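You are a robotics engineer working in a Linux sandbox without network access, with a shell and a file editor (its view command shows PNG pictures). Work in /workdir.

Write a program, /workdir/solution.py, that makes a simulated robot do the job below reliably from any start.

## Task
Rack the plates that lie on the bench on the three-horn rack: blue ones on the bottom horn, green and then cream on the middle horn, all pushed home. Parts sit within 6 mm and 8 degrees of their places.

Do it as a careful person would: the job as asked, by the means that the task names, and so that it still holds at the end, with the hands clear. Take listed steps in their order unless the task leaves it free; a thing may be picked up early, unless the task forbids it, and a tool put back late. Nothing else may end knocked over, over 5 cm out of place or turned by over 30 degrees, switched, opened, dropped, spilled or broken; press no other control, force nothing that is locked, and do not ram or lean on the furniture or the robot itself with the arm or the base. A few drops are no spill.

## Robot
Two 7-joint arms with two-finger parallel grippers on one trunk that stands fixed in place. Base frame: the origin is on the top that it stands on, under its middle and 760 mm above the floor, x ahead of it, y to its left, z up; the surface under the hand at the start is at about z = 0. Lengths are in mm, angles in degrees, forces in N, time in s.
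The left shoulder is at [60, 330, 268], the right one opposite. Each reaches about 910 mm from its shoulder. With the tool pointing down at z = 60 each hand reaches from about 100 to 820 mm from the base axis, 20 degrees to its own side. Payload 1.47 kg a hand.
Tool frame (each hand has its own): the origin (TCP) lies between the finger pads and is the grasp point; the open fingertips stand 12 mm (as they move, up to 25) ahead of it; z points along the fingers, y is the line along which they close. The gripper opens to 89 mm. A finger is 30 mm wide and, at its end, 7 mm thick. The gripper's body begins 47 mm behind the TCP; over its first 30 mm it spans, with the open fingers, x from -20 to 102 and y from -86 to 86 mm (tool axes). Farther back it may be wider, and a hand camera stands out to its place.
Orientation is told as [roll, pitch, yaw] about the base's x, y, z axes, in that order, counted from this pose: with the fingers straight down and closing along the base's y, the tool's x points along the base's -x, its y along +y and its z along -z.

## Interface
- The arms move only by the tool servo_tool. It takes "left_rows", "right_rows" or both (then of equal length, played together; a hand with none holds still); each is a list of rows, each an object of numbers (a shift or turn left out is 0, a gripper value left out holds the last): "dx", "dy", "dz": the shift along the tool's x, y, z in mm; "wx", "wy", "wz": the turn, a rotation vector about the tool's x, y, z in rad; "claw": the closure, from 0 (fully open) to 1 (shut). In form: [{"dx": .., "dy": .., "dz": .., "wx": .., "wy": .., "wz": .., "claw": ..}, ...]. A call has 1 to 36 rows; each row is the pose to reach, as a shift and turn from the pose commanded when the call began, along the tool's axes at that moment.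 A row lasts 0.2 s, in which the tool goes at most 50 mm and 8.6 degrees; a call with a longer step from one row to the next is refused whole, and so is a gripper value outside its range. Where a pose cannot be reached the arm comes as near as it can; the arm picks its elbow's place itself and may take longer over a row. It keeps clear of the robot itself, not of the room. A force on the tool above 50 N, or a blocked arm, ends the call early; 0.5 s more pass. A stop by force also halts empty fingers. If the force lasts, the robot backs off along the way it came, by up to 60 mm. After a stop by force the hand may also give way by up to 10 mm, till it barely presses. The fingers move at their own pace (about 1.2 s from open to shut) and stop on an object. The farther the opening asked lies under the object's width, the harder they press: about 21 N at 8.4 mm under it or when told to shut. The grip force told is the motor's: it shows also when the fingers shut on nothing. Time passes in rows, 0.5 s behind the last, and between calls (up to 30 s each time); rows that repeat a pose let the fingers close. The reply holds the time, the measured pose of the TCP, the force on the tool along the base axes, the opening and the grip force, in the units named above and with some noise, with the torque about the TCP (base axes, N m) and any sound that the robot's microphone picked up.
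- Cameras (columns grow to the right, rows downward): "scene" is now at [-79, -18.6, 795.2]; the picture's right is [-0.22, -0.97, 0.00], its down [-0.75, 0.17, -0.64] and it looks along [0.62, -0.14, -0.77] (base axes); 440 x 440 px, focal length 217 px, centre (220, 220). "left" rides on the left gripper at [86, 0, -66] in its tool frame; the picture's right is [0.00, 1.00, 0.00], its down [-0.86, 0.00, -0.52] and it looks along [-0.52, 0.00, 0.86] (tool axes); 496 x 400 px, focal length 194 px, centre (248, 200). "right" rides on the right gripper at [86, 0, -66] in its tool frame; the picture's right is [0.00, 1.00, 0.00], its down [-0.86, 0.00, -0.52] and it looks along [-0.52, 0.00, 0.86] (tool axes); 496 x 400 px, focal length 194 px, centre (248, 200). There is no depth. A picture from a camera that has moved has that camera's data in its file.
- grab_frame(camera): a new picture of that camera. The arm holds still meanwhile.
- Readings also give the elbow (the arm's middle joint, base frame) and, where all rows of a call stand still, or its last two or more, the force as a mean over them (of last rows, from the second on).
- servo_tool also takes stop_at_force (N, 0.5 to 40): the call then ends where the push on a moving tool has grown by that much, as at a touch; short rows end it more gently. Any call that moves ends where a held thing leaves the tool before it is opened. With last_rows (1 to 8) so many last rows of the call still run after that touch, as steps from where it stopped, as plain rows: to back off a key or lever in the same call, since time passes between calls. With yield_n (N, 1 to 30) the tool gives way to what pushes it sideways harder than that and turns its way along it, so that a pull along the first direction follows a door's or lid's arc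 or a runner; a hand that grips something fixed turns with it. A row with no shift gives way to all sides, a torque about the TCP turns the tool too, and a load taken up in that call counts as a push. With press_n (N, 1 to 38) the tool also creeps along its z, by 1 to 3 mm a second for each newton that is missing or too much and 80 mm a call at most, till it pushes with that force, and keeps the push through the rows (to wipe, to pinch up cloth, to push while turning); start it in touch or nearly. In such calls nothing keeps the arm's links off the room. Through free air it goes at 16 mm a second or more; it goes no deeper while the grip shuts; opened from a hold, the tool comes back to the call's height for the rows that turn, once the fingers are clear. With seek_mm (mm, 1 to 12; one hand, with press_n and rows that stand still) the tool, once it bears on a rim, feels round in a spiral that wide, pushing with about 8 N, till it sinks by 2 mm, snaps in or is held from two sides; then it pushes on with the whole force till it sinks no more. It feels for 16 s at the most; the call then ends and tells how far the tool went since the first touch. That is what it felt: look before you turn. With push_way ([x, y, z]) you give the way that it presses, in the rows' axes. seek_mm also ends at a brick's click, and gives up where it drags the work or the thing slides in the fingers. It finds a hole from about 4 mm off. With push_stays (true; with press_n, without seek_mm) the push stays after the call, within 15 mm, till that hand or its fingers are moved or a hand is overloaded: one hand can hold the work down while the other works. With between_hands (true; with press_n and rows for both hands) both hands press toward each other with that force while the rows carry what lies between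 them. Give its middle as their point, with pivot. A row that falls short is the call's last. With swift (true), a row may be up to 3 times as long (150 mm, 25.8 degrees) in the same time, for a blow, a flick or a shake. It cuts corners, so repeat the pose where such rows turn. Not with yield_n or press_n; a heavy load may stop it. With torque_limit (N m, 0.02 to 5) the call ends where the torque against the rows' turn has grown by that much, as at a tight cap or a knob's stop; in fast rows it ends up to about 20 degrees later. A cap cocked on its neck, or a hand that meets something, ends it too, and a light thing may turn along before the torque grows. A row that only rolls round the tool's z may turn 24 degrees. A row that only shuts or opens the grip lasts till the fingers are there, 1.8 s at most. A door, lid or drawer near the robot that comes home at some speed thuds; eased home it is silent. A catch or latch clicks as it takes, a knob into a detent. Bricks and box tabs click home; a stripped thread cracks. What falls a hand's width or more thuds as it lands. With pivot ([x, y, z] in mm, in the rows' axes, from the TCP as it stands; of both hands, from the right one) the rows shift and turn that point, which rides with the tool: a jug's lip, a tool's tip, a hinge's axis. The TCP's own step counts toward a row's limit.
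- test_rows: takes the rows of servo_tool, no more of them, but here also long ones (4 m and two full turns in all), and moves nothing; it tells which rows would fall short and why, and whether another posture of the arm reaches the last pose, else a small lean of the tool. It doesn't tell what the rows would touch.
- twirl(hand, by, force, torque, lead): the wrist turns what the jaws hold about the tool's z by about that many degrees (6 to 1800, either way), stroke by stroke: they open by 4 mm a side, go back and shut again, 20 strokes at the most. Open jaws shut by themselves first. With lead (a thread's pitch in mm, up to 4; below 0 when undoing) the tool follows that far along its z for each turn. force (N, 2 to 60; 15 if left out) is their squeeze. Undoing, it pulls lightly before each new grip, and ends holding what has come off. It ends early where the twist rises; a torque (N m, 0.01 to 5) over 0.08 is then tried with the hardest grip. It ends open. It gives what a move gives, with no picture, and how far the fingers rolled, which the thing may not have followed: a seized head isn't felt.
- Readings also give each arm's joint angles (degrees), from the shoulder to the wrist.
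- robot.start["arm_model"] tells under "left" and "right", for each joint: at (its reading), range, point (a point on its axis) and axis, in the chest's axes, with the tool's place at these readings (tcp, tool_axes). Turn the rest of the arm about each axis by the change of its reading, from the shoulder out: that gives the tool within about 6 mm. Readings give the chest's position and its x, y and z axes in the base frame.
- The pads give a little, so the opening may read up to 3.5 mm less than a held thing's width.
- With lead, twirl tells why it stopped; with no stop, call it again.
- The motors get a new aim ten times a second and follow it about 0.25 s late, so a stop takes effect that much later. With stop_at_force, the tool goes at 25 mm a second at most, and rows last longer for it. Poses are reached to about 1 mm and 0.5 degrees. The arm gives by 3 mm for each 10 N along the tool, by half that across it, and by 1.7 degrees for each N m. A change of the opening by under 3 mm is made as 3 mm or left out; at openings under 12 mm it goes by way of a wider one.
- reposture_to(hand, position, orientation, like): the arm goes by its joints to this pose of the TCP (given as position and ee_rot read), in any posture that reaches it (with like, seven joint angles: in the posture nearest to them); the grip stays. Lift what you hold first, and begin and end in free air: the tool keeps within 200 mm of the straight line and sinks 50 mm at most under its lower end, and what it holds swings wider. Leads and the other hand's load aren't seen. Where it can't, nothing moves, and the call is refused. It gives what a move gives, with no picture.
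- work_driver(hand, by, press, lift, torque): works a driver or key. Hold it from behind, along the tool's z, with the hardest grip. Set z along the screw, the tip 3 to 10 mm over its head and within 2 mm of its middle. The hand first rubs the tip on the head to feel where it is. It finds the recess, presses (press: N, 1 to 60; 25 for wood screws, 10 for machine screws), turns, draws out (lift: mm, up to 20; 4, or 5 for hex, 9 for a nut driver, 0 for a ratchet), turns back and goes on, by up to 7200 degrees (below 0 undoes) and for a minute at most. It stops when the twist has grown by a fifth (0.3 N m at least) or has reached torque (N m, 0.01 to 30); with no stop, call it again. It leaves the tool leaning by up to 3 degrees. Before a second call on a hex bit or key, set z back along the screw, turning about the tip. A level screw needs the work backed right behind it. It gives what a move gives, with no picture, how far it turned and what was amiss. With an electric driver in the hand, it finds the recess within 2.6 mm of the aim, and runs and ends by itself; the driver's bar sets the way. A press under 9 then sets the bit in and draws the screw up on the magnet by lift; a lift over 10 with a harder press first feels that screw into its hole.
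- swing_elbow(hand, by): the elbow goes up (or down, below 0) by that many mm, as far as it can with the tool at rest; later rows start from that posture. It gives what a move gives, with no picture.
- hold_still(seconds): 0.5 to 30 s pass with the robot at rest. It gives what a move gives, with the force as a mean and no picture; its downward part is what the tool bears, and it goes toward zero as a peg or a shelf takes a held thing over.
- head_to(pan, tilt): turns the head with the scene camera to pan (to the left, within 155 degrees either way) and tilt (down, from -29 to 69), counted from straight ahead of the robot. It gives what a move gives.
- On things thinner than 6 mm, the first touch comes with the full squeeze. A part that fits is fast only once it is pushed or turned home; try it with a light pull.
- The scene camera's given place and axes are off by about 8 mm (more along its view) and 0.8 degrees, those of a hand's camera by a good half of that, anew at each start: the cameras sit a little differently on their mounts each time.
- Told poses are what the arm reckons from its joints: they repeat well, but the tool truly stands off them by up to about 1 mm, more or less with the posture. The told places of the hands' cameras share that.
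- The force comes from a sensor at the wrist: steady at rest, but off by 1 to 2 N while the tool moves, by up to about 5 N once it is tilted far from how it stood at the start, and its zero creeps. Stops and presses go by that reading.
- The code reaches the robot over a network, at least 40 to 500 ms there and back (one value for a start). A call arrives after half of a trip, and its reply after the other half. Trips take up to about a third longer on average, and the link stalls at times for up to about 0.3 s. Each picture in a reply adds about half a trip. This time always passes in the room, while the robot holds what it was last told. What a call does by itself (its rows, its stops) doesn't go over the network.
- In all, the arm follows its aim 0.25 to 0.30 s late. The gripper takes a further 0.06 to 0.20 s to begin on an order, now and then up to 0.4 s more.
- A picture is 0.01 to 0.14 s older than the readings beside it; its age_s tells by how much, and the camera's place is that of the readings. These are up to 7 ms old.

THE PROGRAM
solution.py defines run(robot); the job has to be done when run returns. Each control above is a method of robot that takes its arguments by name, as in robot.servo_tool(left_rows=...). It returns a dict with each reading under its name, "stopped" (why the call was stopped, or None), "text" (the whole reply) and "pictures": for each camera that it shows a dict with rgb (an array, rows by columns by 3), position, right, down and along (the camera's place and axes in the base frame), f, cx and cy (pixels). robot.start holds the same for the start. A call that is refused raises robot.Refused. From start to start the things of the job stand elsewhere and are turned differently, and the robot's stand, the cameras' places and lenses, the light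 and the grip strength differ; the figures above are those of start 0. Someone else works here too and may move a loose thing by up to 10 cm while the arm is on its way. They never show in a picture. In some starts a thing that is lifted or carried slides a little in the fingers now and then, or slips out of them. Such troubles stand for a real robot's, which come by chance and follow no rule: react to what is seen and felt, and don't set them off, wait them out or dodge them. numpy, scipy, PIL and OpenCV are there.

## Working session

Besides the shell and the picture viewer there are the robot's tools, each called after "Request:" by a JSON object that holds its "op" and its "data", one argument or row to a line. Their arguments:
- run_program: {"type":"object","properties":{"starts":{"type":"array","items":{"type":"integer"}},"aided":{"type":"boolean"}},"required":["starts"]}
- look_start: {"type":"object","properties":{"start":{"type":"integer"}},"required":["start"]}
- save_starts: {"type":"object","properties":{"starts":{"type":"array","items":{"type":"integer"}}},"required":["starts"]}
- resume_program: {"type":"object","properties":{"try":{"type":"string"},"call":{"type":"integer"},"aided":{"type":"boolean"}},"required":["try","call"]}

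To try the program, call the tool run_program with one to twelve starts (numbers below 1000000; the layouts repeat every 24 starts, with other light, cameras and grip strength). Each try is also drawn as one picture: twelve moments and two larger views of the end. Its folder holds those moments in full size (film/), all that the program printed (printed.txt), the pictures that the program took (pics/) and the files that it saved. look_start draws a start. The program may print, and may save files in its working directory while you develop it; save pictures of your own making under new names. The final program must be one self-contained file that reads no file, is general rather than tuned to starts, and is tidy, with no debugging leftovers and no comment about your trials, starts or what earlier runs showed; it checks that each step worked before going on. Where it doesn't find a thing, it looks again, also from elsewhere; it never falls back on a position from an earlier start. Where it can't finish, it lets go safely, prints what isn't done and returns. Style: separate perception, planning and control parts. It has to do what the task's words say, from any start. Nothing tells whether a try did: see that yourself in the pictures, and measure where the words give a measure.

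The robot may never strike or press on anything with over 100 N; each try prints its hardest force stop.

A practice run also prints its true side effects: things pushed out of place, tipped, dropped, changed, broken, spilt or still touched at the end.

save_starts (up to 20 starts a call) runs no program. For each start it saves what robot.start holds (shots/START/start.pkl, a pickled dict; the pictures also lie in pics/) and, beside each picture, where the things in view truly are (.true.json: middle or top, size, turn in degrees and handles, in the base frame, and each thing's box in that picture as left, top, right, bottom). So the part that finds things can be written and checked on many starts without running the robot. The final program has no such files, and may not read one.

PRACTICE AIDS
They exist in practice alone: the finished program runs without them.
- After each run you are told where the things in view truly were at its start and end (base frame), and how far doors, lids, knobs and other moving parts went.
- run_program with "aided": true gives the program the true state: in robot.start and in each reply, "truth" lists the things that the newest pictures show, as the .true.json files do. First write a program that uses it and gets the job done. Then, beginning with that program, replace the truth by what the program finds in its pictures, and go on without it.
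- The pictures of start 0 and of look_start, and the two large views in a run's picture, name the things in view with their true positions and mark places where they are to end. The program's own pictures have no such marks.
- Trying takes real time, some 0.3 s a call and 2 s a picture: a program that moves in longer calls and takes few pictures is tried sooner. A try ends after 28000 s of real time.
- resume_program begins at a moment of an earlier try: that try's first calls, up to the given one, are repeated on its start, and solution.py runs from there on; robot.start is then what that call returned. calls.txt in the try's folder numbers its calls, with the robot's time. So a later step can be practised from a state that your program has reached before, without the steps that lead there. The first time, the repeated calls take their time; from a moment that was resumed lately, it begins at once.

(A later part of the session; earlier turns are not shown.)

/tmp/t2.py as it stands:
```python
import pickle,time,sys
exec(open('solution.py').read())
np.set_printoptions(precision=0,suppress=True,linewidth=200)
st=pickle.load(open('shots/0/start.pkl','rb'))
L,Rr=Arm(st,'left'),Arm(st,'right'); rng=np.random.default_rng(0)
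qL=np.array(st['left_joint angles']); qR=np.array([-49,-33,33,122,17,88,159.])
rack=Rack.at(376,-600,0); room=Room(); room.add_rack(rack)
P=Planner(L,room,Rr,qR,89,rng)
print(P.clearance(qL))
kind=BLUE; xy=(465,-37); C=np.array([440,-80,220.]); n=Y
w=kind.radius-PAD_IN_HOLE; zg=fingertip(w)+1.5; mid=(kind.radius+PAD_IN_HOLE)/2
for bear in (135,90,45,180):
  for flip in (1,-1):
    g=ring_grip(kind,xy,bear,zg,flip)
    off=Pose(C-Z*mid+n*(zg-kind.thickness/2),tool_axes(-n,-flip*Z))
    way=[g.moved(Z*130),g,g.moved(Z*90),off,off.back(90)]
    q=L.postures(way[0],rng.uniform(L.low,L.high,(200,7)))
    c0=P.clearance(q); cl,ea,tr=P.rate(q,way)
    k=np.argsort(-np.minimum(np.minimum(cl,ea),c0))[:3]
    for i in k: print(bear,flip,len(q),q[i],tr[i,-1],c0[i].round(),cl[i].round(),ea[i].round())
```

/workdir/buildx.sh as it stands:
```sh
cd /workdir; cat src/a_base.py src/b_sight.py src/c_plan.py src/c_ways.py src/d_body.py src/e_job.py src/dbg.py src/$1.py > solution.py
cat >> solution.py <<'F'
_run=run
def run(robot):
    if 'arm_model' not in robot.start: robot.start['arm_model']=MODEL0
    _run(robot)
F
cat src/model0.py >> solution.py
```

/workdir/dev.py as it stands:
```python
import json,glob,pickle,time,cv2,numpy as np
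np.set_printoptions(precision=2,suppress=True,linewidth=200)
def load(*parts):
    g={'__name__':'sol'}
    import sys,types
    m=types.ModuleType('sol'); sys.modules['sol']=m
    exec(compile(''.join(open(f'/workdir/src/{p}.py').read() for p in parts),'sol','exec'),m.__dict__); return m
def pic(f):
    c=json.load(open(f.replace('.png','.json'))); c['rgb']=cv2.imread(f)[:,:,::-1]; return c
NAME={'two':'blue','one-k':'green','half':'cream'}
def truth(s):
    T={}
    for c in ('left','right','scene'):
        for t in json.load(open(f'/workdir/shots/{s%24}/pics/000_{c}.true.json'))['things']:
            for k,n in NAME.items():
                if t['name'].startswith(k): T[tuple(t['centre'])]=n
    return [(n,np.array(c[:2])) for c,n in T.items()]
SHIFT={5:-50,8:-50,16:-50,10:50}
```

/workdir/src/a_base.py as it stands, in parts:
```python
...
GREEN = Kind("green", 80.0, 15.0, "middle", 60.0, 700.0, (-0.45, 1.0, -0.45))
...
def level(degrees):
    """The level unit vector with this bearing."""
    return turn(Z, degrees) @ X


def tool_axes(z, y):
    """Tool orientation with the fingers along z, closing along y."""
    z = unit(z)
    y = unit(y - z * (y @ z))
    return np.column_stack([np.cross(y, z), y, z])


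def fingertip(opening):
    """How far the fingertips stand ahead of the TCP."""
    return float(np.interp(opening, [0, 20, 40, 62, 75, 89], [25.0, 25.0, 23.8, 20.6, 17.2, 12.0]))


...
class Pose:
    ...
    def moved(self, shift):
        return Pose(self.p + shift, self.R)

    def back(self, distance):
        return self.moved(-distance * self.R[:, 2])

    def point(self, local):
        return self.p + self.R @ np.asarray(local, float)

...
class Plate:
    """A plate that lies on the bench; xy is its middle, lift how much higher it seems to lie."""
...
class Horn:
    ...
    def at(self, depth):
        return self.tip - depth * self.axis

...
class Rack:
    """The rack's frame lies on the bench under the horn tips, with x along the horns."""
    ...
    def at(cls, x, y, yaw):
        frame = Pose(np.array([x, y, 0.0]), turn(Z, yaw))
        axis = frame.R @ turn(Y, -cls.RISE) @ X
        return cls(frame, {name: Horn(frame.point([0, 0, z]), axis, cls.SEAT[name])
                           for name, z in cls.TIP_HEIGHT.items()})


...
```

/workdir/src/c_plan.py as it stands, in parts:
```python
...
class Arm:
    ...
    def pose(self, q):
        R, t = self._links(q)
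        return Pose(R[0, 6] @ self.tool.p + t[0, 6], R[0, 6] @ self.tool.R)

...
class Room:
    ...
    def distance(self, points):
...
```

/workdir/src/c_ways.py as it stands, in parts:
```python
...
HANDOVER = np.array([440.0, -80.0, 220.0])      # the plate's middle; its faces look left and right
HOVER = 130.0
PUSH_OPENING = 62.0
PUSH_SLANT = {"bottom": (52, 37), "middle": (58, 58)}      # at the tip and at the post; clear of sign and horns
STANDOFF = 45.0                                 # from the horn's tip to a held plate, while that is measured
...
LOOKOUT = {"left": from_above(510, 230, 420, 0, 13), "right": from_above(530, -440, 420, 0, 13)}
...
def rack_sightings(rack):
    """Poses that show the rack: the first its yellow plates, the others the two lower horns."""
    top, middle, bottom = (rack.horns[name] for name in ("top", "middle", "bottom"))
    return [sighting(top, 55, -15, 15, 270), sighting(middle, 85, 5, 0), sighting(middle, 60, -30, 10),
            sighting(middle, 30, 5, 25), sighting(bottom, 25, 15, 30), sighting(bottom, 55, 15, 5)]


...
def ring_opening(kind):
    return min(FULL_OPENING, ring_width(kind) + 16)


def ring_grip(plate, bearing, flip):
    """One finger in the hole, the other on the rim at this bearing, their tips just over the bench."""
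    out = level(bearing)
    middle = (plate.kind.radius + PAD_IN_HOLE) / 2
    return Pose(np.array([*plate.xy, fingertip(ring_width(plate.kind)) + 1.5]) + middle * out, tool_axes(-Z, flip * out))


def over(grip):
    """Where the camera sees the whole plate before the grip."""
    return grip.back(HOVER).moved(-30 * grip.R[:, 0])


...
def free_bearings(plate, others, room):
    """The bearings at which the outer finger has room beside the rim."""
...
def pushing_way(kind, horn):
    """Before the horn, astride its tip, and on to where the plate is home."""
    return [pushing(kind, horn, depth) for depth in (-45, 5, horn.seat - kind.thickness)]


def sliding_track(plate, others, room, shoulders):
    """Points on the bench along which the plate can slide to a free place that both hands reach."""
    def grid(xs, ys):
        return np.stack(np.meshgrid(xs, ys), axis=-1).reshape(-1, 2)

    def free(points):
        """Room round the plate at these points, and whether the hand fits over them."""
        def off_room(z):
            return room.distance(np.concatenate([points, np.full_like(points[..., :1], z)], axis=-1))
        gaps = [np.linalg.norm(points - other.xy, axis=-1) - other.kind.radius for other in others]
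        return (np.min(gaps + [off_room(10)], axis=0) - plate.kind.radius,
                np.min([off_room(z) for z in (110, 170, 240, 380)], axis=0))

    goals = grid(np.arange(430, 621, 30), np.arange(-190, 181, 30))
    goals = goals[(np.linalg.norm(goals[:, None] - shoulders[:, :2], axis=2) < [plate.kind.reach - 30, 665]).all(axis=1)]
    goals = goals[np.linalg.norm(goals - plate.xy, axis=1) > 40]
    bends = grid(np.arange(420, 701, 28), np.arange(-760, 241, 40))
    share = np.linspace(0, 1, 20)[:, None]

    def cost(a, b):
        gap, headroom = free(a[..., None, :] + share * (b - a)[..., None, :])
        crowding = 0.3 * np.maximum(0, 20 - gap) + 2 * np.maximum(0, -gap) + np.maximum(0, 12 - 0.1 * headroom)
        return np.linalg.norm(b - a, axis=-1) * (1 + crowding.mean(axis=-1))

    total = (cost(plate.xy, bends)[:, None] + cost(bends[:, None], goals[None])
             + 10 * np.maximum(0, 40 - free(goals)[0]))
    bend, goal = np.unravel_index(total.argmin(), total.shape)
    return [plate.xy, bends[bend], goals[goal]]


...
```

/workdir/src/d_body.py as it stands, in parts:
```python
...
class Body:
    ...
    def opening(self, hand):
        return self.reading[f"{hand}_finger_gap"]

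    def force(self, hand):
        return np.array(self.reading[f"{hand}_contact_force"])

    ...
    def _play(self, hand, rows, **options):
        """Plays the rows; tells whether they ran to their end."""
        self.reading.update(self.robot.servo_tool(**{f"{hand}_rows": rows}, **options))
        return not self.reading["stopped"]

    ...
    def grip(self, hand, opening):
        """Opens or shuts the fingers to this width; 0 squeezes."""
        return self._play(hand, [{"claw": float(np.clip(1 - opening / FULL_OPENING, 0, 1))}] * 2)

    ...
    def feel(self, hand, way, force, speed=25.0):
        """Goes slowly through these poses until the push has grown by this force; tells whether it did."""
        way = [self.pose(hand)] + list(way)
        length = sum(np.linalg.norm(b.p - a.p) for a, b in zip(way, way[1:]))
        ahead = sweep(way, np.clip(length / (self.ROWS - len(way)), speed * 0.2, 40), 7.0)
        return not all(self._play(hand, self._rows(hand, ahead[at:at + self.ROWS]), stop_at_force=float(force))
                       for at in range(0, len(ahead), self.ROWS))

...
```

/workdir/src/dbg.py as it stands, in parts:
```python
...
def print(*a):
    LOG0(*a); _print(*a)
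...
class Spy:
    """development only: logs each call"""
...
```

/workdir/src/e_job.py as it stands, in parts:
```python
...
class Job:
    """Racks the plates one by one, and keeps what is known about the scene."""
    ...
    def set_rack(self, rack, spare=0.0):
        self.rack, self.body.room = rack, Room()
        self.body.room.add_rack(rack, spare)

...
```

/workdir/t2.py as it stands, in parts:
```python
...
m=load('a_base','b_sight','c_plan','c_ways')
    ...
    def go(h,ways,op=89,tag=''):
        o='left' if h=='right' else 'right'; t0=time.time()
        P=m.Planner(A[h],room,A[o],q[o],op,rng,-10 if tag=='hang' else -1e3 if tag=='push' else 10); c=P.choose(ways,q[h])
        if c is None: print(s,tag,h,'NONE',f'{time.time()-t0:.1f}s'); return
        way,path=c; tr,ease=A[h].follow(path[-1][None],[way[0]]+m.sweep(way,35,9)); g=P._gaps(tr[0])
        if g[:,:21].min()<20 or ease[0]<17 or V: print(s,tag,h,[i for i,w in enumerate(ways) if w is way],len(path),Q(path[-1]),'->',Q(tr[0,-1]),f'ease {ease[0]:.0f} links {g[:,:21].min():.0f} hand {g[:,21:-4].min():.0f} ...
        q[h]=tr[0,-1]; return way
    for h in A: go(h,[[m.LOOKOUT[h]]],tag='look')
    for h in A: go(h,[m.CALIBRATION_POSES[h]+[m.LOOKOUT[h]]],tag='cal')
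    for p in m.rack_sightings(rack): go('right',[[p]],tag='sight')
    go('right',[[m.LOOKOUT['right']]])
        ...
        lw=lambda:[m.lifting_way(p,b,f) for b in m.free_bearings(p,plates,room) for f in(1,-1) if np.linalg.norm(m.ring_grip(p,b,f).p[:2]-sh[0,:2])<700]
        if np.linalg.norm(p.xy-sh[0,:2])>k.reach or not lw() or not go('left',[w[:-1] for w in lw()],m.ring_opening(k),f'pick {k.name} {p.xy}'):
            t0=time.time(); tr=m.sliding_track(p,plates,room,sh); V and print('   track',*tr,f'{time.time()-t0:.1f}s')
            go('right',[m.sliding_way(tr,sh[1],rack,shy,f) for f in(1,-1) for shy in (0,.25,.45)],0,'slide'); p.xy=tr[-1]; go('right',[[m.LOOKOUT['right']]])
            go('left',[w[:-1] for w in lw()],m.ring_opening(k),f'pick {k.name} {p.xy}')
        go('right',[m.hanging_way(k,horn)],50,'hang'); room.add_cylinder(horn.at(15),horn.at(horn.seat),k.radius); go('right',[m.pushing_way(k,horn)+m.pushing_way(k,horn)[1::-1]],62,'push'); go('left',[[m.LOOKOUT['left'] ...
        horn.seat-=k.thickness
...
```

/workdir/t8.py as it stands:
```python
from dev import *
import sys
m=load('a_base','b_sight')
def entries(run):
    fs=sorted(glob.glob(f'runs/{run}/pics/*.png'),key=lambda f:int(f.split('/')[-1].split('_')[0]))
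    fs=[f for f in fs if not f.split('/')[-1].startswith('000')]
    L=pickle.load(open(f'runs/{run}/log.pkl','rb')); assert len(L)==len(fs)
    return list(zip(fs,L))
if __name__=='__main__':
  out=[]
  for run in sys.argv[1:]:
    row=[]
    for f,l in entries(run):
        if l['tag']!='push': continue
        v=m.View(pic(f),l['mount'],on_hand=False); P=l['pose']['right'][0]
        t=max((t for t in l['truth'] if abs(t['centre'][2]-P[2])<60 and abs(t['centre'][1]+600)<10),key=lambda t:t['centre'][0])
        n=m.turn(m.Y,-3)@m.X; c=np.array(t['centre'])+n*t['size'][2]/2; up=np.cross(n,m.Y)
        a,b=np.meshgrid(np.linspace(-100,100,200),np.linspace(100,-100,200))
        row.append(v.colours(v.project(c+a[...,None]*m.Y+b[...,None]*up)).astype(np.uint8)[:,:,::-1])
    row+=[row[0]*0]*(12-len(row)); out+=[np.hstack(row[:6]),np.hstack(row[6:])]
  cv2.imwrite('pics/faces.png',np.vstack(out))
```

View /workdir/pics/faces.png

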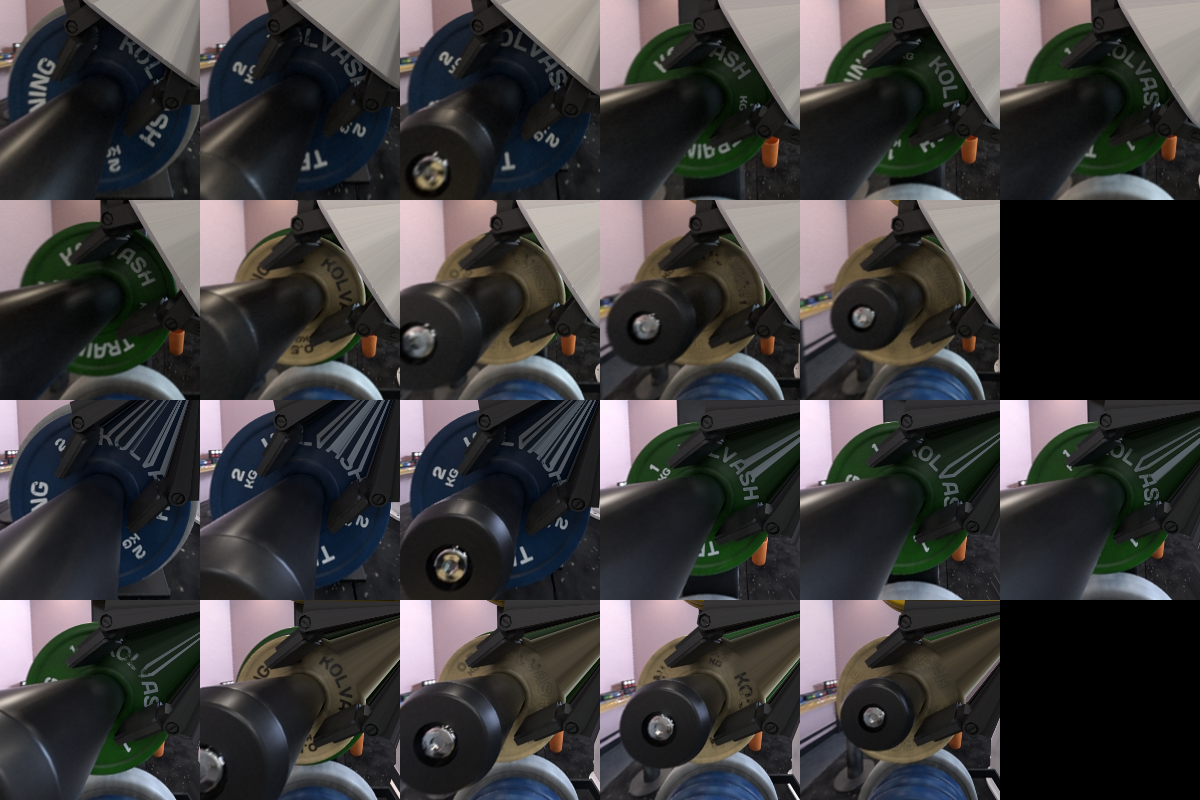

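```bash
cd /workdir && cat > t9.py <<'E'
from t8 import *
for run in sys.argv[1:]:
    prev=None
    for f,l in entries(run):
        p,R=l['pose']['left']
        if l['cam']=='left' and p[2]<200 and l['tag']=='work':
            g=p+30*R[:,0]; t=min((t for t in l['truth'] if t['centre'][2]<20),key=lambda t:np.linalg.norm(np.array(t['centre'][:2])-g[:2]))
            d=g[:2]-t['centre'][:2]; y=R[:2,1]*np.sign(R[:2,1]@d); b=np.degrees(np.arctan2(y[1],y[0])); s=t['yaw']-b
            cur=(t['name'][:6],t['yaw'],round(b,1),round(s%360,1),None if prev is None else round((s-prev+180)%360-180,1)); prev=s
        if l['tag']=='push':
            P=l['pose']['right'][0]; t=max((t for t in l['truth'] if abs(t['centre'][2]-P[2])<60 and abs(t['centre'][1]+600)<10),key=lambda t:t['centre'][0])
            print(run,cur,t['yaw'])
E
python3 t9.py 019_start34 019_start24
```

```text
019_start34 ('two-ki', 93.0, np.float64(89.8), np.float64(3.2), None) 77.0
019_start34 ('two-ki', 88.0, np.float64(29.9), np.float64(58.1), np.float64(54.9)) 89.0
019_start34 ('two-ki', 106.0, np.float64(60.1), np.float64(45.9), np.float64(-12.2)) 88.0
019_start34 ('one-ki', 88.0, np.float64(-0.2), np.float64(88.2), np.float64(42.3)) 90.0
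019_start34 ('one-ki', 112.0, np.float64(119.9), np.float64(352.1), np.float64(-96.1)) -70.0
019_start34 ('one-ki', 94.0, np.float64(60.0), np.float64(34.0), np.float64(41.9)) 86.0
019_start34 ('one-ki', 93.0, np.float64(60.2), np.float64(32.8), np.float64(-1.2)) 91.0
019_start34 ('half-k', 93.0, np.float64(89.9), np.float64(3.1), np.float64(-29.7)) 52.0
019_start34 ('half-k', 108.0, np.float64(60.1), np.float64(47.9), np.float64(44.8)) 90.0
019_start34 ('half-k', 105.0, np.float64(60.1), np.float64(44.9), np.float64(-3.0)) 89.0
019_start34 ('half-k', 92.0, np.float64(60.1), np.float64(31.9), np.float64(-13.0)) 88.0
019_start24 ('two-ki', 87.0, np.float64(60.0), np.float64(27.0), None) 86.0
019_start24 ('two-ki', 92.0, np.float64(30.0), np.float64(62.0), np.float64(35.0)) 89.0
019_start24 ('two-ki', 90.0, np.float64(30.0), np.float64(60.0), np.float64(-2.0)) 89.0
019_start24 ('one-ki', 88.0, np.float64(29.8), np.float64(58.2), np.float64(-1.8)) 88.0
019_start24 ('one-ki', 87.0, np.float64(59.9), np.float64(27.1), np.float64(-31.1)) 84.0
019_start24 ('one-ki', 96.0, np.float64(60.1), np.float64(35.9), np.float64(8.8)) 86.0
019_start24 ('one-ki', 89.0, np.float64(60.2), np.float64(28.8), np.float64(-7.1)) 85.0
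019_start24 ('half-k', 91.0, np.float64(90.1), np.float64(0.9), np.float64(-27.9)) 67.0
019_start24 ('half-k', 103.0, np.float64(60.0), np.float64(43.0), np.float64(42.1)) 87.0
019_start24 ('half-k', 68.0, np.float64(90.1), np.float64(337.9), np.float64(-65.1)) -83.0
019_start24 ('half-k', 124.0, np.float64(60.0), np.float64(64.0), np.float64(86.1)) 89.0
```

```bash
cd /workdir && ls start0 start0/pics runs/019_start24/film; cat start0/pics/000_right.json | head -40; python3 -c "
import json
for c in ('scene','right','left'):
    d=json.load(open(f'shots/0/pics/000_{c}.true.json')); print(d.keys()); print([t for t in d['things'] if 'kilo' not in t['name'] or t['centre'][2]>50])
"
```

```text
runs/019_start24/film:
00_0s.png
01_38s.png
02_109s.png
03_184s.png
04_291s.png
05_557s.png
06_690s.png
07_952s.png
08_1179s.png
09_1455s.png
10_1987s.png
11_2186s.png

start0:
pics

start0/pics:
000_left.json
000_left.png
000_right.json
000_right.png
000_scene.json
000_scene.png
{"position": [238.7, -367.1, 507.4], "right": [0.001, 1.0, 0.0012], "down": [0.8565, -0.0015, 0.5161], "along": [0.5161, 0.0006, -0.8565], "f": 194.3, "cx": 248.0, "cy": 200.0, "age_s": 0.043}dict_keys(['time_s', 'things'])
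[{'name': 'one-and-a-half-kilo weight plate', 'centre': [248.0, -600.0, 601.0], 'size': [175.0, 175.0, 18.0], 'yaw': 95.0, 'tilt': 87, 'foot_top_z': [481.0, 721.0], 'box': [413, 93, 440, 144]}, {'name': 'one-and-a-half-kilo weight plate', 'centre': [229.0, -600.0, 600.0], 'size': [175.0, 175.0, 18.0], 'yaw': 92.0, 'tilt': 87, 'foot_top_z': [480.0, 720.0], 'box': [420, 105, 440, 151]}, {'name': 'five-kilo weight plate', 'centre': [233.0, -600.0, 145.0], 'size': [230.0, 230.0, 26.0], 'yaw': 92.0, 'tilt': 87, 'foot_top_z': [-13.0, 302.0], 'box': [327, 241, 353, 258]}]
dict_keys(['time_s', 'things'])
[{'name': 'one-and-a-half-kilo weight plate', 'centre': [248.0, -600.0, 601.0], 'size': [175.0, 175.0, 18.0], 'yaw': 95.0, 'tilt': 87, 'foot_top_z': [481.0, 721.0]}, {'name': 'one-and-a-half-kilo weight plate', 'centre': [229.0, -600.0, 600.0], 'size': [175.0, 175.0, 18.0], 'yaw': 92.0, 'tilt': 87, 'foot_top_z': [480.0, 720.0]}, {'name': 'five-kilo weight plate', 'centre': [233.0, -600.0, 145.0], 'size': [230.0, 230.0, 26.0], 'yaw': 92.0, 'tilt': 87, 'foot_top_z': [-13.0, 302.0], 'box': [0, 48, 177, 87]}]
dict_keys(['time_s', 'things'])
[{'name': 'one-and-a-half-kilo weight plate', 'centre': [248.0, -600.0, 601.0], 'size': [175.0, 175.0, 18.0], 'yaw': 95.0, 'tilt': 87, 'foot_top_z': [481.0, 721.0]}, {'name': 'one-and-a-half-kilo weight plate', 'centre': [229.0, -600.0, 600.0], 'size': [175.0, 175.0, 18.0], 'yaw': 92.0, 'tilt': 87, 'foot_top_z': [480.0, 720.0]}, {'name': 'five-kilo weight plate', 'centre': [233.0, -600.0, 145.0], 'size': [230.0, 230.0, 26.0], 'yaw': 92.0, 'tilt': 87, 'foot_top_z': [-13.0, 302.0]}]
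```

View /workdir/runs/019_start24/film.png

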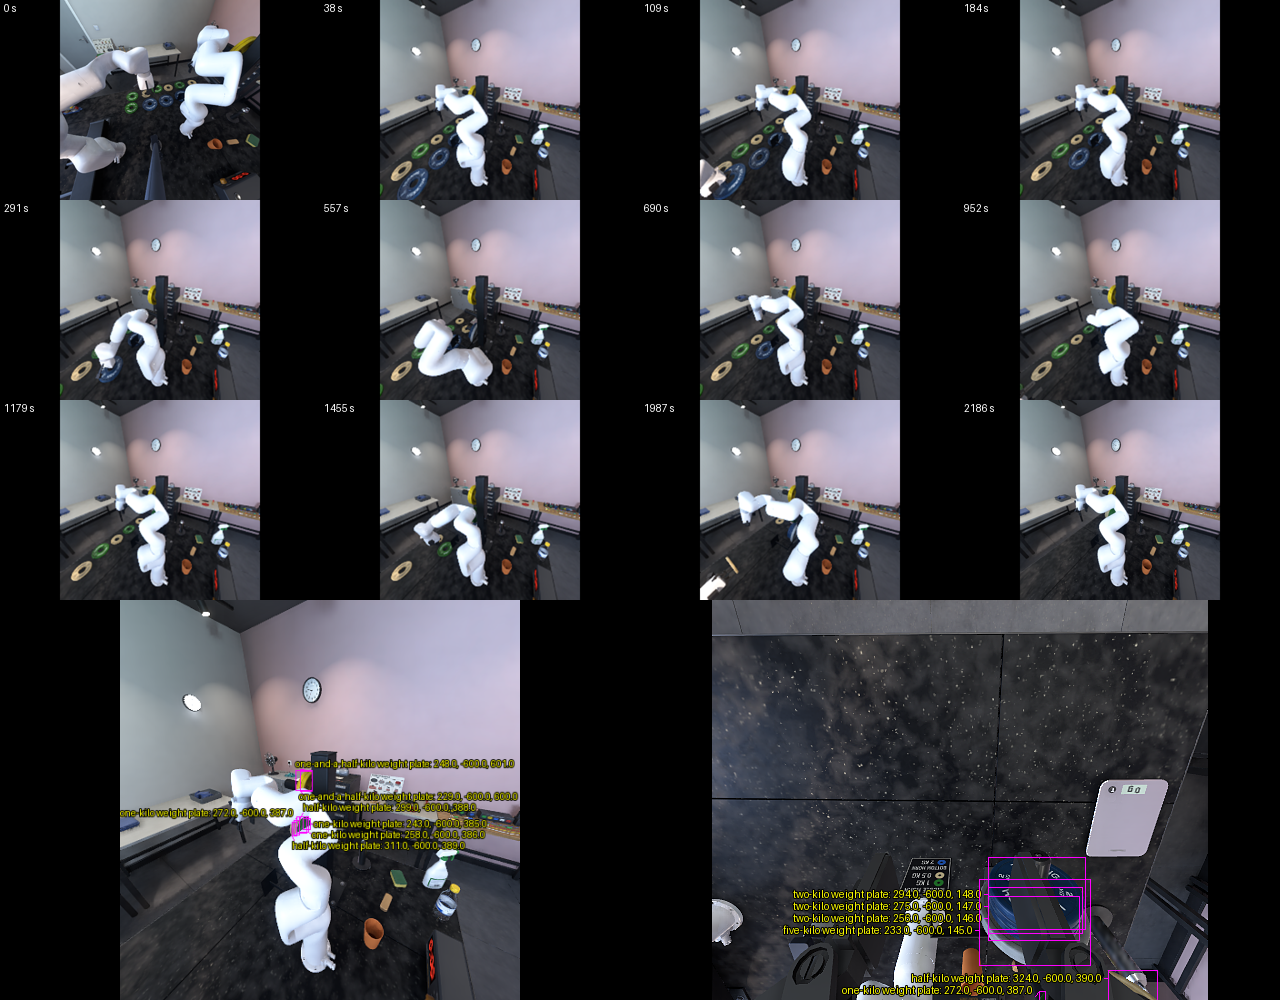

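```bash
cd /workdir && cat > src/x_exp.py <<'E'
def run(robot):
    r=Spy(robot); job=Job(r); b=job.body; job.set_rack(Rack.at(426,-600,0)); horn=job.rack.horns['middle']; kind=GREEN
    horn.seat-=15
    before,astride,home=pushing_way(kind,horn)
    dep=lambda y=0: (horn.tip-b.pose('right').point([-15,y,fingertip(PUSH_OPENING)]))@horn.axis-(horn.seat-15)
    def show(tag):
        print('@@',tag,'%.2f (%.2f)'%(dep(),dep(34)-dep(-34)),b.force('right'),b.opening('right'),(b.reading['stopped'] or '')[:40])
    def nudge(d):
        v=-d*horn.axis@b.pose('right').R
        b._play('right',[dict(dx=v[0]*s,dy=v[1]*s,dz=v[2]*s) for s in (.5,1,1,1)])
    show('start')
    for d in [2,2,2,1,1,1]+[.5]*5+[.3]*12+[1]*4:
        nudge(d); show(d)
    nudge(-8); show('back')
    b.feel('right',[home.moved(-14*horn.axis)],8,4); show('feel8')
    nudge(-4); b.feel('right',[home.moved(-14*horn.axis)],16,4); show('feel16')
E
sh buildx.sh x_exp
```

```text
(no output)
```

Request:
{"op": "resume_program", "data": {
  "try": "019_start34",
  "call": 627,
  "aided": true
}}

```text
start 34: the program ran to its end; ended at 1208 s after 31 calls; force stops 0; side effects: plate green is still touched; picture: runs/027_start34/film.png
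truly, at the start (base frame, mm): two-kilo weight plate middle [506.0, -31.0, 10.0], turned 93.0 degrees; two-kilo weight plate middle [519.0, -489.0, 10.0], turned 99.0 degrees; two-kilo weight plate middle [524.0, -256.0, 10.0], turned 87.0 degrees; one-kilo weight plate middle [509.0, 181.0, 8.0], turned 88.0 degrees; one-kilo weight plate middle [728.0, 208.0, 8.0], turned 112.0 degrees; one-kilo weight plate middle [751.0, -186.0, 8.0], turned 89.0 degrees; one-kilo weight plate middle [732.0, -548.0, 8.0], turned 96.0 degrees; half-kilo weight plate middle [529.0, -696.0, 6.0], turned 95.0 degrees; half-kilo weight plate middle [719.0, -14.0, 6.0], turned 83.0 degrees; half-kilo weight plate middle [717.0, -356.0, 6.0], turned 93.0 degrees; half-kilo weight plate middle [745.0, -736.0, 6.0], turned 83.0 degrees; one-and-a-half-kilo weight plate middle [279.0, -600.0, 600.0], turned 92.0 degrees; one-and-a-half-kilo weight plate middle [298.0, -600.0, 601.0], turned 95.0 degrees
truly, at the end (base frame, mm): two-kilo weight plate middle [306.0, -600.0, 146.0], turned 77.0 degrees; two-kilo weight plate middle [344.0, -600.0, 148.0], turned 88.0 degrees; two-kilo weight plate middle [325.0, -600.0, 147.0], turned 88.0 degrees; one-kilo weight plate middle [278.0, -600.0, 385.0], turned 90.0 degrees; one-kilo weight plate middle [293.0, -600.0, 385.0], turned -72.0 degrees; one-kilo weight plate middle [751.0, -186.0, 8.0], turned 89.0 degrees; one-kilo weight plate middle [732.0, -548.0, 8.0], turned 96.0 degrees; half-kilo weight plate middle [529.0, -696.0, 6.0], turned 95.0 degrees; half-kilo weight plate middle [719.0, -14.0, 6.0], turned 83.0 degrees; half-kilo weight plate middle [717.0, -356.0, 6.0], turned 93.0 degrees; half-kilo weight plate middle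 [745.0, -736.0, 6.0], turned 83.0 degrees; one-and-a-half-kilo weight plate middle [298.0, -600.0, 601.0], turned 95.0 degrees; one-and-a-half-kilo weight plate middle [279.0, -600.0, 600.0], turned 92.0 degrees; five-kilo weight plate middle [283.0, -600.0, 145.0], turned 92.0 degrees
@@ start -13.61 (-0.10) [6.4 0.9 0.1] 62.3 
@@ 2 -11.09 (0.00) [ 6.1  2.1 -0.4] 62.3 
@@ 2 -9.29 (-0.13) [ 6.3  2.2 -0.1] 62.3 
@@ 2 -7.82 (-0.19) [6.7 1.9 0. ] 62.3 
@@ 1 -6.30 (-0.13) [ 6.1  2.1 -0.1] 62.3 
@@ 1 -5.20 (-0.13) [6. 2. 0.] 62.3 
@@ 1 -5.20 (-0.13) [5.9 2.  0. ] 62.3 
@@ 0.5 -3.72 (-0.13) [5.7 2.3 0. ] 62.3 
@@ 0.5 -3.72 (-0.09) [ 5.7  2.3 -0.1] 62.3 
@@ 0.5 -3.04 (-0.10) [6.8 2.1 1.3] 62.3 
@@ 0.5 -2.94 (-0.10) [6.9 2.2 1.1] 62.3 
@@ 0.5 -2.24 (-0.10) [7.  1.5 1.6] 62.3 
@@ 0.3 -2.24 (-0.10) [6.9 1.7 1.5] 62.3 
@@ 0.3 -2.14 (-0.10) [7.  1.4 1.5] 62.3 
@@ 0.3 -1.75 (0.00) [8.1 1.2 1.5] 62.3 
@@ 0.3 -1.75 (0.00) [8.2 1.1 1.3] 62.3 
@@ 0.3 -1.89 (0.03) [9.2 0.8 1.2] 62.3 
@@ 0.3 -1.89 (0.03) [9.2 0.9 1.3] 62.3 
@@ 0.3 -1.93 (0.07) [11.2  1.1  0.9] 62.3 
@@ 0.3 -1.93 (0.07) [11.2  1.2  1. ] 62.3 
@@ 0.3 -1.93 (0.07) [11.2  1.2  1. ] 62.3 
@@ 0.3 -1.89 (0.04) [14.8 -1.1  0.7] 62.3 
@@ 0.3 -1.89 (0.04) [14.9 -1.   0.7] 62.3 
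@@ 0.3 -1.89 (0.04) [14.9 -1.   0.7] 62.3 
@@ 1 -1.84 (0.01) [16.8 -0.7  0.3] 62.3 
@@ 1 -1.80 (0.02) [20.6 -2.8  0. ] 62.3 
@@ 1 -1.74 (0.05) [22.6 -2.5 -0.6] 62.3 
@@ 1 -1.74 (0.06) [27.  -5.2 -1.2] 62.7 
@@ back -1.91 (0.14) [6.  2.2 1.2] 62.7 
@@ feel8 -2.02 (0.03) [ 1.   2.3 -3.6] 61.9 stopped in row 6 (right hand): the force
@@ feel16 -1.81 (0.30) [ 1.3  1.7 -4. ] 61.6 stopped in row 16 (right hand): the forc
```

```bash
cd /workdir && python3 - <<'E'
s=open('src/c_ways.py').read()
i=s.index('def sliding_track')
s=s[:i]+'''def bearing_of(v):
    return np.degrees(np.arctan2(v[1], v[0]))


def crowding(plate, others, room, a, b):
    """How little room the plate and the hand over it have on straight tracks from a to b; 0 if enough."""
    points = a[..., None, :] + np.linspace(0, 1, 20)[:, None] * (b - a)[..., None, :]

    def off_room(z):
        return room.distance(np.concatenate([points, np.full_like(points[..., :1], z)], axis=-1))

    gaps = [np.linalg.norm(points - other.xy, axis=-1) - other.kind.radius for other in others]
    gap = np.min(gaps + [off_room(10), off_room(70)], axis=0) - plate.kind.radius
    headroom = np.min([off_room(z) for z in (110, 170, 240, 380)], axis=0)
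    return 0.1 * np.maximum(0, 20 - gap) + 0.3 * np.maximum(0, -gap) + np.maximum(0, 12 - 0.1 * headroom)


def ferrying_track(plate, others, room, shoulders):
    """Points over the bench, clear of the other plates if it can be, that lead to a free place that both hands reach."""
    def grid(xs, ys):
        return np.stack(np.meshgrid(xs, ys), axis=-1).reshape(-1, 2)

    def cost(a, b):
        return np.linalg.norm(b - a, axis=-1) * (1 + crowding(plate, others, room, a, b).mean(axis=-1))

    goals = grid(np.arange(370, 581, 30), np.arange(-160, 181, 30))
    reaches = np.linalg.norm(goals[:, None] - shoulders[:, :2], axis=2)
    goals = goals[(reaches < plate.kind.reach - 50).all(axis=1) & (np.linalg.norm(goals - plate.xy, axis=1) > 40)]
    bends = grid(np.arange(420, 701, 28), np.arange(-760, 241, 40))
    total = (cost(plate.xy, bends)[:, None] + cost(bends[:, None], goals[None])
             + 1000 * crowding(plate, others, room, goals, goals)[:, 0] + 0.5 * np.linalg.norm(goals - HANDOVER[:2], axis=1))
    bend, goal = np.unravel_index(total.argmin(), total.shape)
    return [plate.xy, bends[bend], goals[goal]]


def ferrying_way(kind, track, bearing, flip, shoulder):
    """Over the plate, grip, carry it low along the track, set it down and rise."""
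    bearings = np.unwrap([bearing_of(xy - shoulder[:2]) for xy in track], period=360)
    grips = [ring_grip(Plate(kind, xy), bearing + turned, flip) for xy, turned in zip(track, bearings - bearings[0])]
    return [over(grips[0]), grips[0], *(grip.moved(FERRY_HEIGHT * Z) for grip in grips), grips[-1], grips[-1].moved(90 * Z)]


def dragging_way(plate, others, room, shoulder, lean, flip):
    """Over the plate, the shut fingers down into its hole, draw it toward the shoulder and rise.

    The fingers rise a little while they draw, since they would wedge the plate against the bench otherwise."""
    inward = bearing_of(shoulder[:2] - plate.xy)
    swerves = np.arange(-60, 61, 15)
    goals = np.array([plate.xy + 75 * level(inward + swerve)[:2] for swerve in swerves])
    goal = goals[np.argmin(crowding(plate, others, room, plate.xy, goals).mean(axis=1) + np.abs(swerves) / 100)]
    R = tool_axes(-np.tan(np.radians(lean)) * level(inward) - Z, flip * level(inward))
    hook = Pose(np.array([*plate.xy, 2.5 + 7 * abs(R[2, 1])]) - fingertip(0) * R[:, 2], R)
    drawn = hook.moved([*(goal - plate.xy), 5])
    return [over(hook), hook, drawn, drawn.back(70)]
'''
s=s.replace('HOVER = 130.0\n','HOVER = 130.0\nFERRY_HEIGHT = 45.0\n')
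open('src/c_ways.py','w').write(s)
t=open('t2.py').read()
i=t.index("            t0=time.time(); tr=m.sliding_track"); j=t.index("            go('left',[w[:-1] for w in lw()],m.ring_opening(k),f'pick {k.name} {p.xy}')\n        go('right',[m.hanging")
t=t[:i]+'''            for n in range(3):
                t0=time.time(); tr=m.ferrying_track(p,plates,room,sh); V and print('   track',*tr,f'{time.time()-t0:.1f}s')
                if go('right',[m.ferrying_way(k,tr,b,f,sh[1]) for f in(1,-1) for b in m.free_bearings(p,plates,room)],m.ring_opening(k),f'ferry {k.name} {p.xy} {np.linalg.norm(p.xy-sh[1,:2]):.0f}'): break
                w=go('right',[m.dragging_way(p,plates,room,sh[1],l,f) for l in (5,15,25,35) for f in(1,-1)],0,'drag')
                if w: p.xy=p.xy+(w[2].p-w[1].p)[:2]
            p.xy=tr[-1]; go('right',[[m.LOOKOUT['right']]])
'''+t[j:]
t=t.replace("        go('right',[m.hanging_way","        if 0: go('right',[m.hanging_way").replace("    for h in A: go(h,[m.CALIBRATION","    for h in []: go(h,[m.CALIBRATION").replace("for p in m.rack_sightings(rack):","for p in []:")
open('t10.py','w').write(t)
E
time python3 t10.py v 0 | cut -c1-200
```

```text
0 look left [0] 2 [33, -13, -16, 102, -7, 78, 18] -> [33, -13, -16, 102, -7, 78, 18] ease 55 links 133 hand 205 cost 0 0.0s
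0 look right [0] 2 [-50, -9, 31, 98, 9, 78, -19] -> [-50, -9, 31, 98, 9, 78, -19] ease 49 links 58 hand 153 cost 0 0.0s
0  right [0] 2 [-50, -9, 31, 98, 9, 78, -19] -> [-50, -9, 31, 98, 9, 78, -19] ease 49 links 58 hand 153 cost 0 0.0s
0 pick blue [465. -37.] left [5] 2 [39, 12, -2, 115, 1, 52, 6] -> [13, 25, 12, 130, 109, 76, -69] ease 45 links 92 hand 35 cost 4 2.2s
0  right [0] 2 [-50, -9, 31, 98, 9, 78, -19] -> [-50, -9, 31, 98, 9, 78, -19] ease 49 links 58 hand 153 cost 0 0.0s
   track [ 460. -251.] [ 420 -120] [400 -70] 0.9s
0 ferry blue [ 460. -251.] 408 right NONE 2.1s
0 drag right [0] 2 [-62, -43, 72, 140, 49, 61, 58] -> [-49, -39, 72, 152, 51, 49, 62] ease 29 links 31 hand 34 cost 67 0.3s
   track [ 397.7  -209.25] [ 420 -120] [400 -70] 0.9s
0 ferry blue [ 397.7  -209.25] 359 right NONE 1.8s
0 drag right [1] 2 [-44, -39, 56, 150, 41, 56, -127] -> [-23, -45, 54, 166, 48, 50, -120] ease 14 links 40 hand 40 cost 73 0.5s
   track [ 322.95 -215.36] [420 -80] [400 -70] 0.9s
0 ferry blue [ 322.95 -215.36] 287 right NONE 2.0s
0 drag right NONE 0.4s
0  right [0] 2 [-52, -9, 33, 97, 9, 78, -20] -> [-52, -9, 33, 97, 9, 78, -20] ease 48 links 59 hand 153 cost 0 0.0s
0 pick blue [400 -70] left [3] 2 [25, 13, 18, 115, -5, 53, -14] -> [-4, 28, 29, 130, 106, 69, -71] ease 42 links 92 hand 35 cost 4 2.1s
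0  right [0] 2 [-52, -9, 33, 97, 9, 78, -20] -> [-52, -9, 33, 97, 9, 78, -20] ease 48 links 59 hand 153 cost 0 0.0s
   track [ 475. -482.] [ 476 -320] [400 -70] 0.8s
0 ferry blue [ 475. -482.] 442 right NONE 1.6s
0 drag right NONE 0.3s
   track [ 475. -482.] [ 476 -320] [400 -70] 0.8s
0 ferry blue [ 475. -482.] 442 right NONE 1.5s
0 drag right NONE 0.4s
   track [ 475. -482.] [ 476 -320] [400 -70] 0.9s
0 ferry blue [ 475. -482.] 442 right NONE 1.6s
0 drag right NONE 0.4s
0  right [0] 2 [-52, -9, 33, 97, 9, 78, -20] -> [-52, -9, 33, 97, 9, 78, -20] ease 48 links 59 hand 153 cost 0 0.0s
0 pick blue [400 -70] left [3] 2 [24, 13, 20, 115, -6, 53, -13] -> [-6, 29, 32, 130, 105, 68, -71] ease 42 links 92 hand 35 cost 4 2.1s
0  right [0] 2 [-52, -9, 33, 97, 9, 78, -20] -> [-52, -9, 33, 97, 9, 78, -20] ease 48 links 59 hand 153 cost 0 0.0s
0 pick green [478. 193.] left [21] 2 [-2, 10, 18, 118, -4, 52, -101] -> [-6, 27, 31, 131, 105, 69, -70] ease 42 links 100 hand 39 cost 3 3.1s
0  right [0] 2 [-52, -9, 33, 97, 9, 78, -20] -> [-52, -9, 33, 97, 9, 78, -20] ease 48 links 59 hand 153 cost 0 0.0s
0 pick green [661. 170.] left [5] 2 [3, 31, 9, 88, -5, 62, -17] -> [-8, 27, 33, 131, 105, 68, -70] ease 42 links 100 hand 39 cost 3 3.1s
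0  right [0] 2 [-52, -9, 33, 97, 9, 78, -20] -> [-52, -9, 33, 97, 9, 78, -20] ease 48 links 59 hand 153 cost 0 0.0s
   track [ 705. -191.] [ 616 -200] [ 490 -130] 3.0s
0 ferry green [ 705. -191.] 660 right [8] 3 [-8, 32, 24, 89, -14, 62, 49] -> [-15, 5, 35, 132, -5, 43, 41] ease 47 links 58 hand 39 cost 0 1.7s
0  right [0] 2 [-33, -8, 16, 98, 6, 78, -17] -> [-33, -8, 16, 98, 6, 78, -17] ease 53 links 54 hand 153 cost 0 0.0s
0 pick green [ 490 -130] left [3] 2 [25, 34, 22, 86, -13, 63, -10] -> [-10, 28, 35, 131, 104, 67, -70] ease 42 links 100 hand 39 cost 3 2.4s
0  right [0] 2 [-33, -8, 16, 98, 6, 78, -17] -> [-33, -8, 16, 98, 6, 78, -17] ease 53 links 54 hand 153 cost 0 0.0s
   track [ 682. -543.] [ 532 -480] [ 460 -160] 2.9s
0 ferry green [ 682. -543.] 657 right [9] 4 [4, 48, -46, 72, 34, 73, -41] -> [67, 10, -51, 130, 11, 44, -33] ease 35 links 53 hand 39 cost 7 1.7s
0  right [0] 2 [7, -8, -19, 98, 0, 78, -13] -> [7, -8, -19, 98, 0, 78, -13] ease 52 links 49 hand 153 cost 2 0.0s
0 pick green [ 460 -160] left [5] 2 [33, 27, 17, 94, -9, 60, 23] -> [-9, 28, 33, 131, 104, 68, -70] ease 42 links 100 hand 39 cost 3 2.3s
0  right [0] 2 [7, -8, -19, 98, 0, 78, -13] -> [7, -8, -19, 98, 0, 78, -13] ease 52 links 49 hand 153 cost 2 0.0s
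0 pick cream [657. -22.] left [3] 2 [23, 39, 8, 74, -6, 67, 32] -> [-9, 26, 34, 131, 104, 68, -69] ease 35 links 106 hand 40 cost 3 1.5s
0  right [0] 2 [7, -8, -19, 98, 0, 78, -13] -> [7, -8, -19, 98, 0, 78, -13] ease 52 links 49 hand 153 cost 2 0.0s
   track [ 680. -360.] [ 616 -280] [ 490 -130] 3.1s
0 ferry cream [ 680. -360.] 621 right [8] 3 [7, 24, -15, 98, 7, 59, 20] -> [25, 7, -5, 129, 1, 44, 22] ease 49 links 61 hand 39 cost 0 2.1s
0  right [0] 2 [-4, -8, -10, 98, 2, 78, -14] -> [-4, -8, -10, 98, 2, 78, -14] ease 54 links 50 hand 153 cost 1 0.0s
0 pick cream [ 490 -130] left [3] 2 [26, 33, 21, 86, -12, 63, -10] -> [-7, 26, 32, 131, 105, 69, -69] ease 42 links 106 hand 40 cost 3 2.4s
0  right [0] 2 [-4, -8, -10, 98, 2, 78, -14] -> [-4, -8, -10, 98, 2, 78, -14] ease 54 links 50 hand 153 cost 1 0.0s
   track [ 468. -677.] [ 504 -640] [ 460 -160] 2.9s
0 ferry cream [ 468. -677.] 536 right NONE 0.6s
0 drag right NONE 0.2s
   track [ 468. -677.] [ 504 -640] [ 460 -160] 2.8s
0 ferry cream [ 468. -677.] 536 right NONE 0.6s
0 drag right NONE 0.2s
   track [ 468. -677.] [ 504 -640] [ 460 -160] 2.8s
0 ferry cream [ 468. -677.] 536 right NONE 0.6s
0 drag right NONE 0.2s
0  right [0] 2 [-4, -8, -10, 98, 2, 78, -14] -> [-4, -8, -10, 98, 2, 78, -14] ease 54 links 50 hand 153 cost 1 0.0s
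0 pick cream [ 460 -160] left [5] 2 [34, 28, 16, 93, -9, 60, 23] -> [-7, 26, 31, 131, 105, 70, -69] ease 42 links 106 hand 40 cost 3 2.2s
0  right [0] 2 [-4, -8, -10, 98, 2, 78, -14] -> [-4, -8, -10, 98, 2, 78, -14] ease 54 links 50 hand 153 cost 1 0.0s
   track [ 676. -754.] [ 504 -280] [ 460 -160] 2.7s
0 ferry cream [ 676. -754.] 748 right NONE 0.5s
0 drag right [4] 3 [13, 48, -58, 94, 59, 41, 59] -> [14, 43, -54, 108, 65, 32, 47] ease 44 links 28 hand 23 cost 60 0.3s
   track [ 614.22 -711.48] [ 560 -520] [ 460 -160] 2.7s
0 ferry cream [ 614.22 -711.48] 673 right [4] 2 [4, 55, -60, 71, 46, 79, 97] -> [125, 22, -100, 140, 30, 47, 96] ease 30 links 38 hand 40 cost 43 1.0s
0  right [0] 3 [11, -9, -23, 98, -1, 78, -12] -> [11, -9, -23, 98, -1, 78, -12] ease 51 links 48 hand 153 cost 3 0.1s
0 pick cream [ 460 -160] left [5] 2 [33, 28, 18, 93, -10, 60, 24] -> [-10, 27, 34, 131, 104, 68, -69] ease 42 links 106 hand 40 cost 3 2.2s
0  right [0] 2 [11, -9, -23, 98, -1, 78, -12] -> [11, -9, -23, 98, -1, 78, -12] ease 51 links 48 hand 153 cost 3 0.0s
real	1m18.474s
user	1m17.576s
sys	0m0.917s
```

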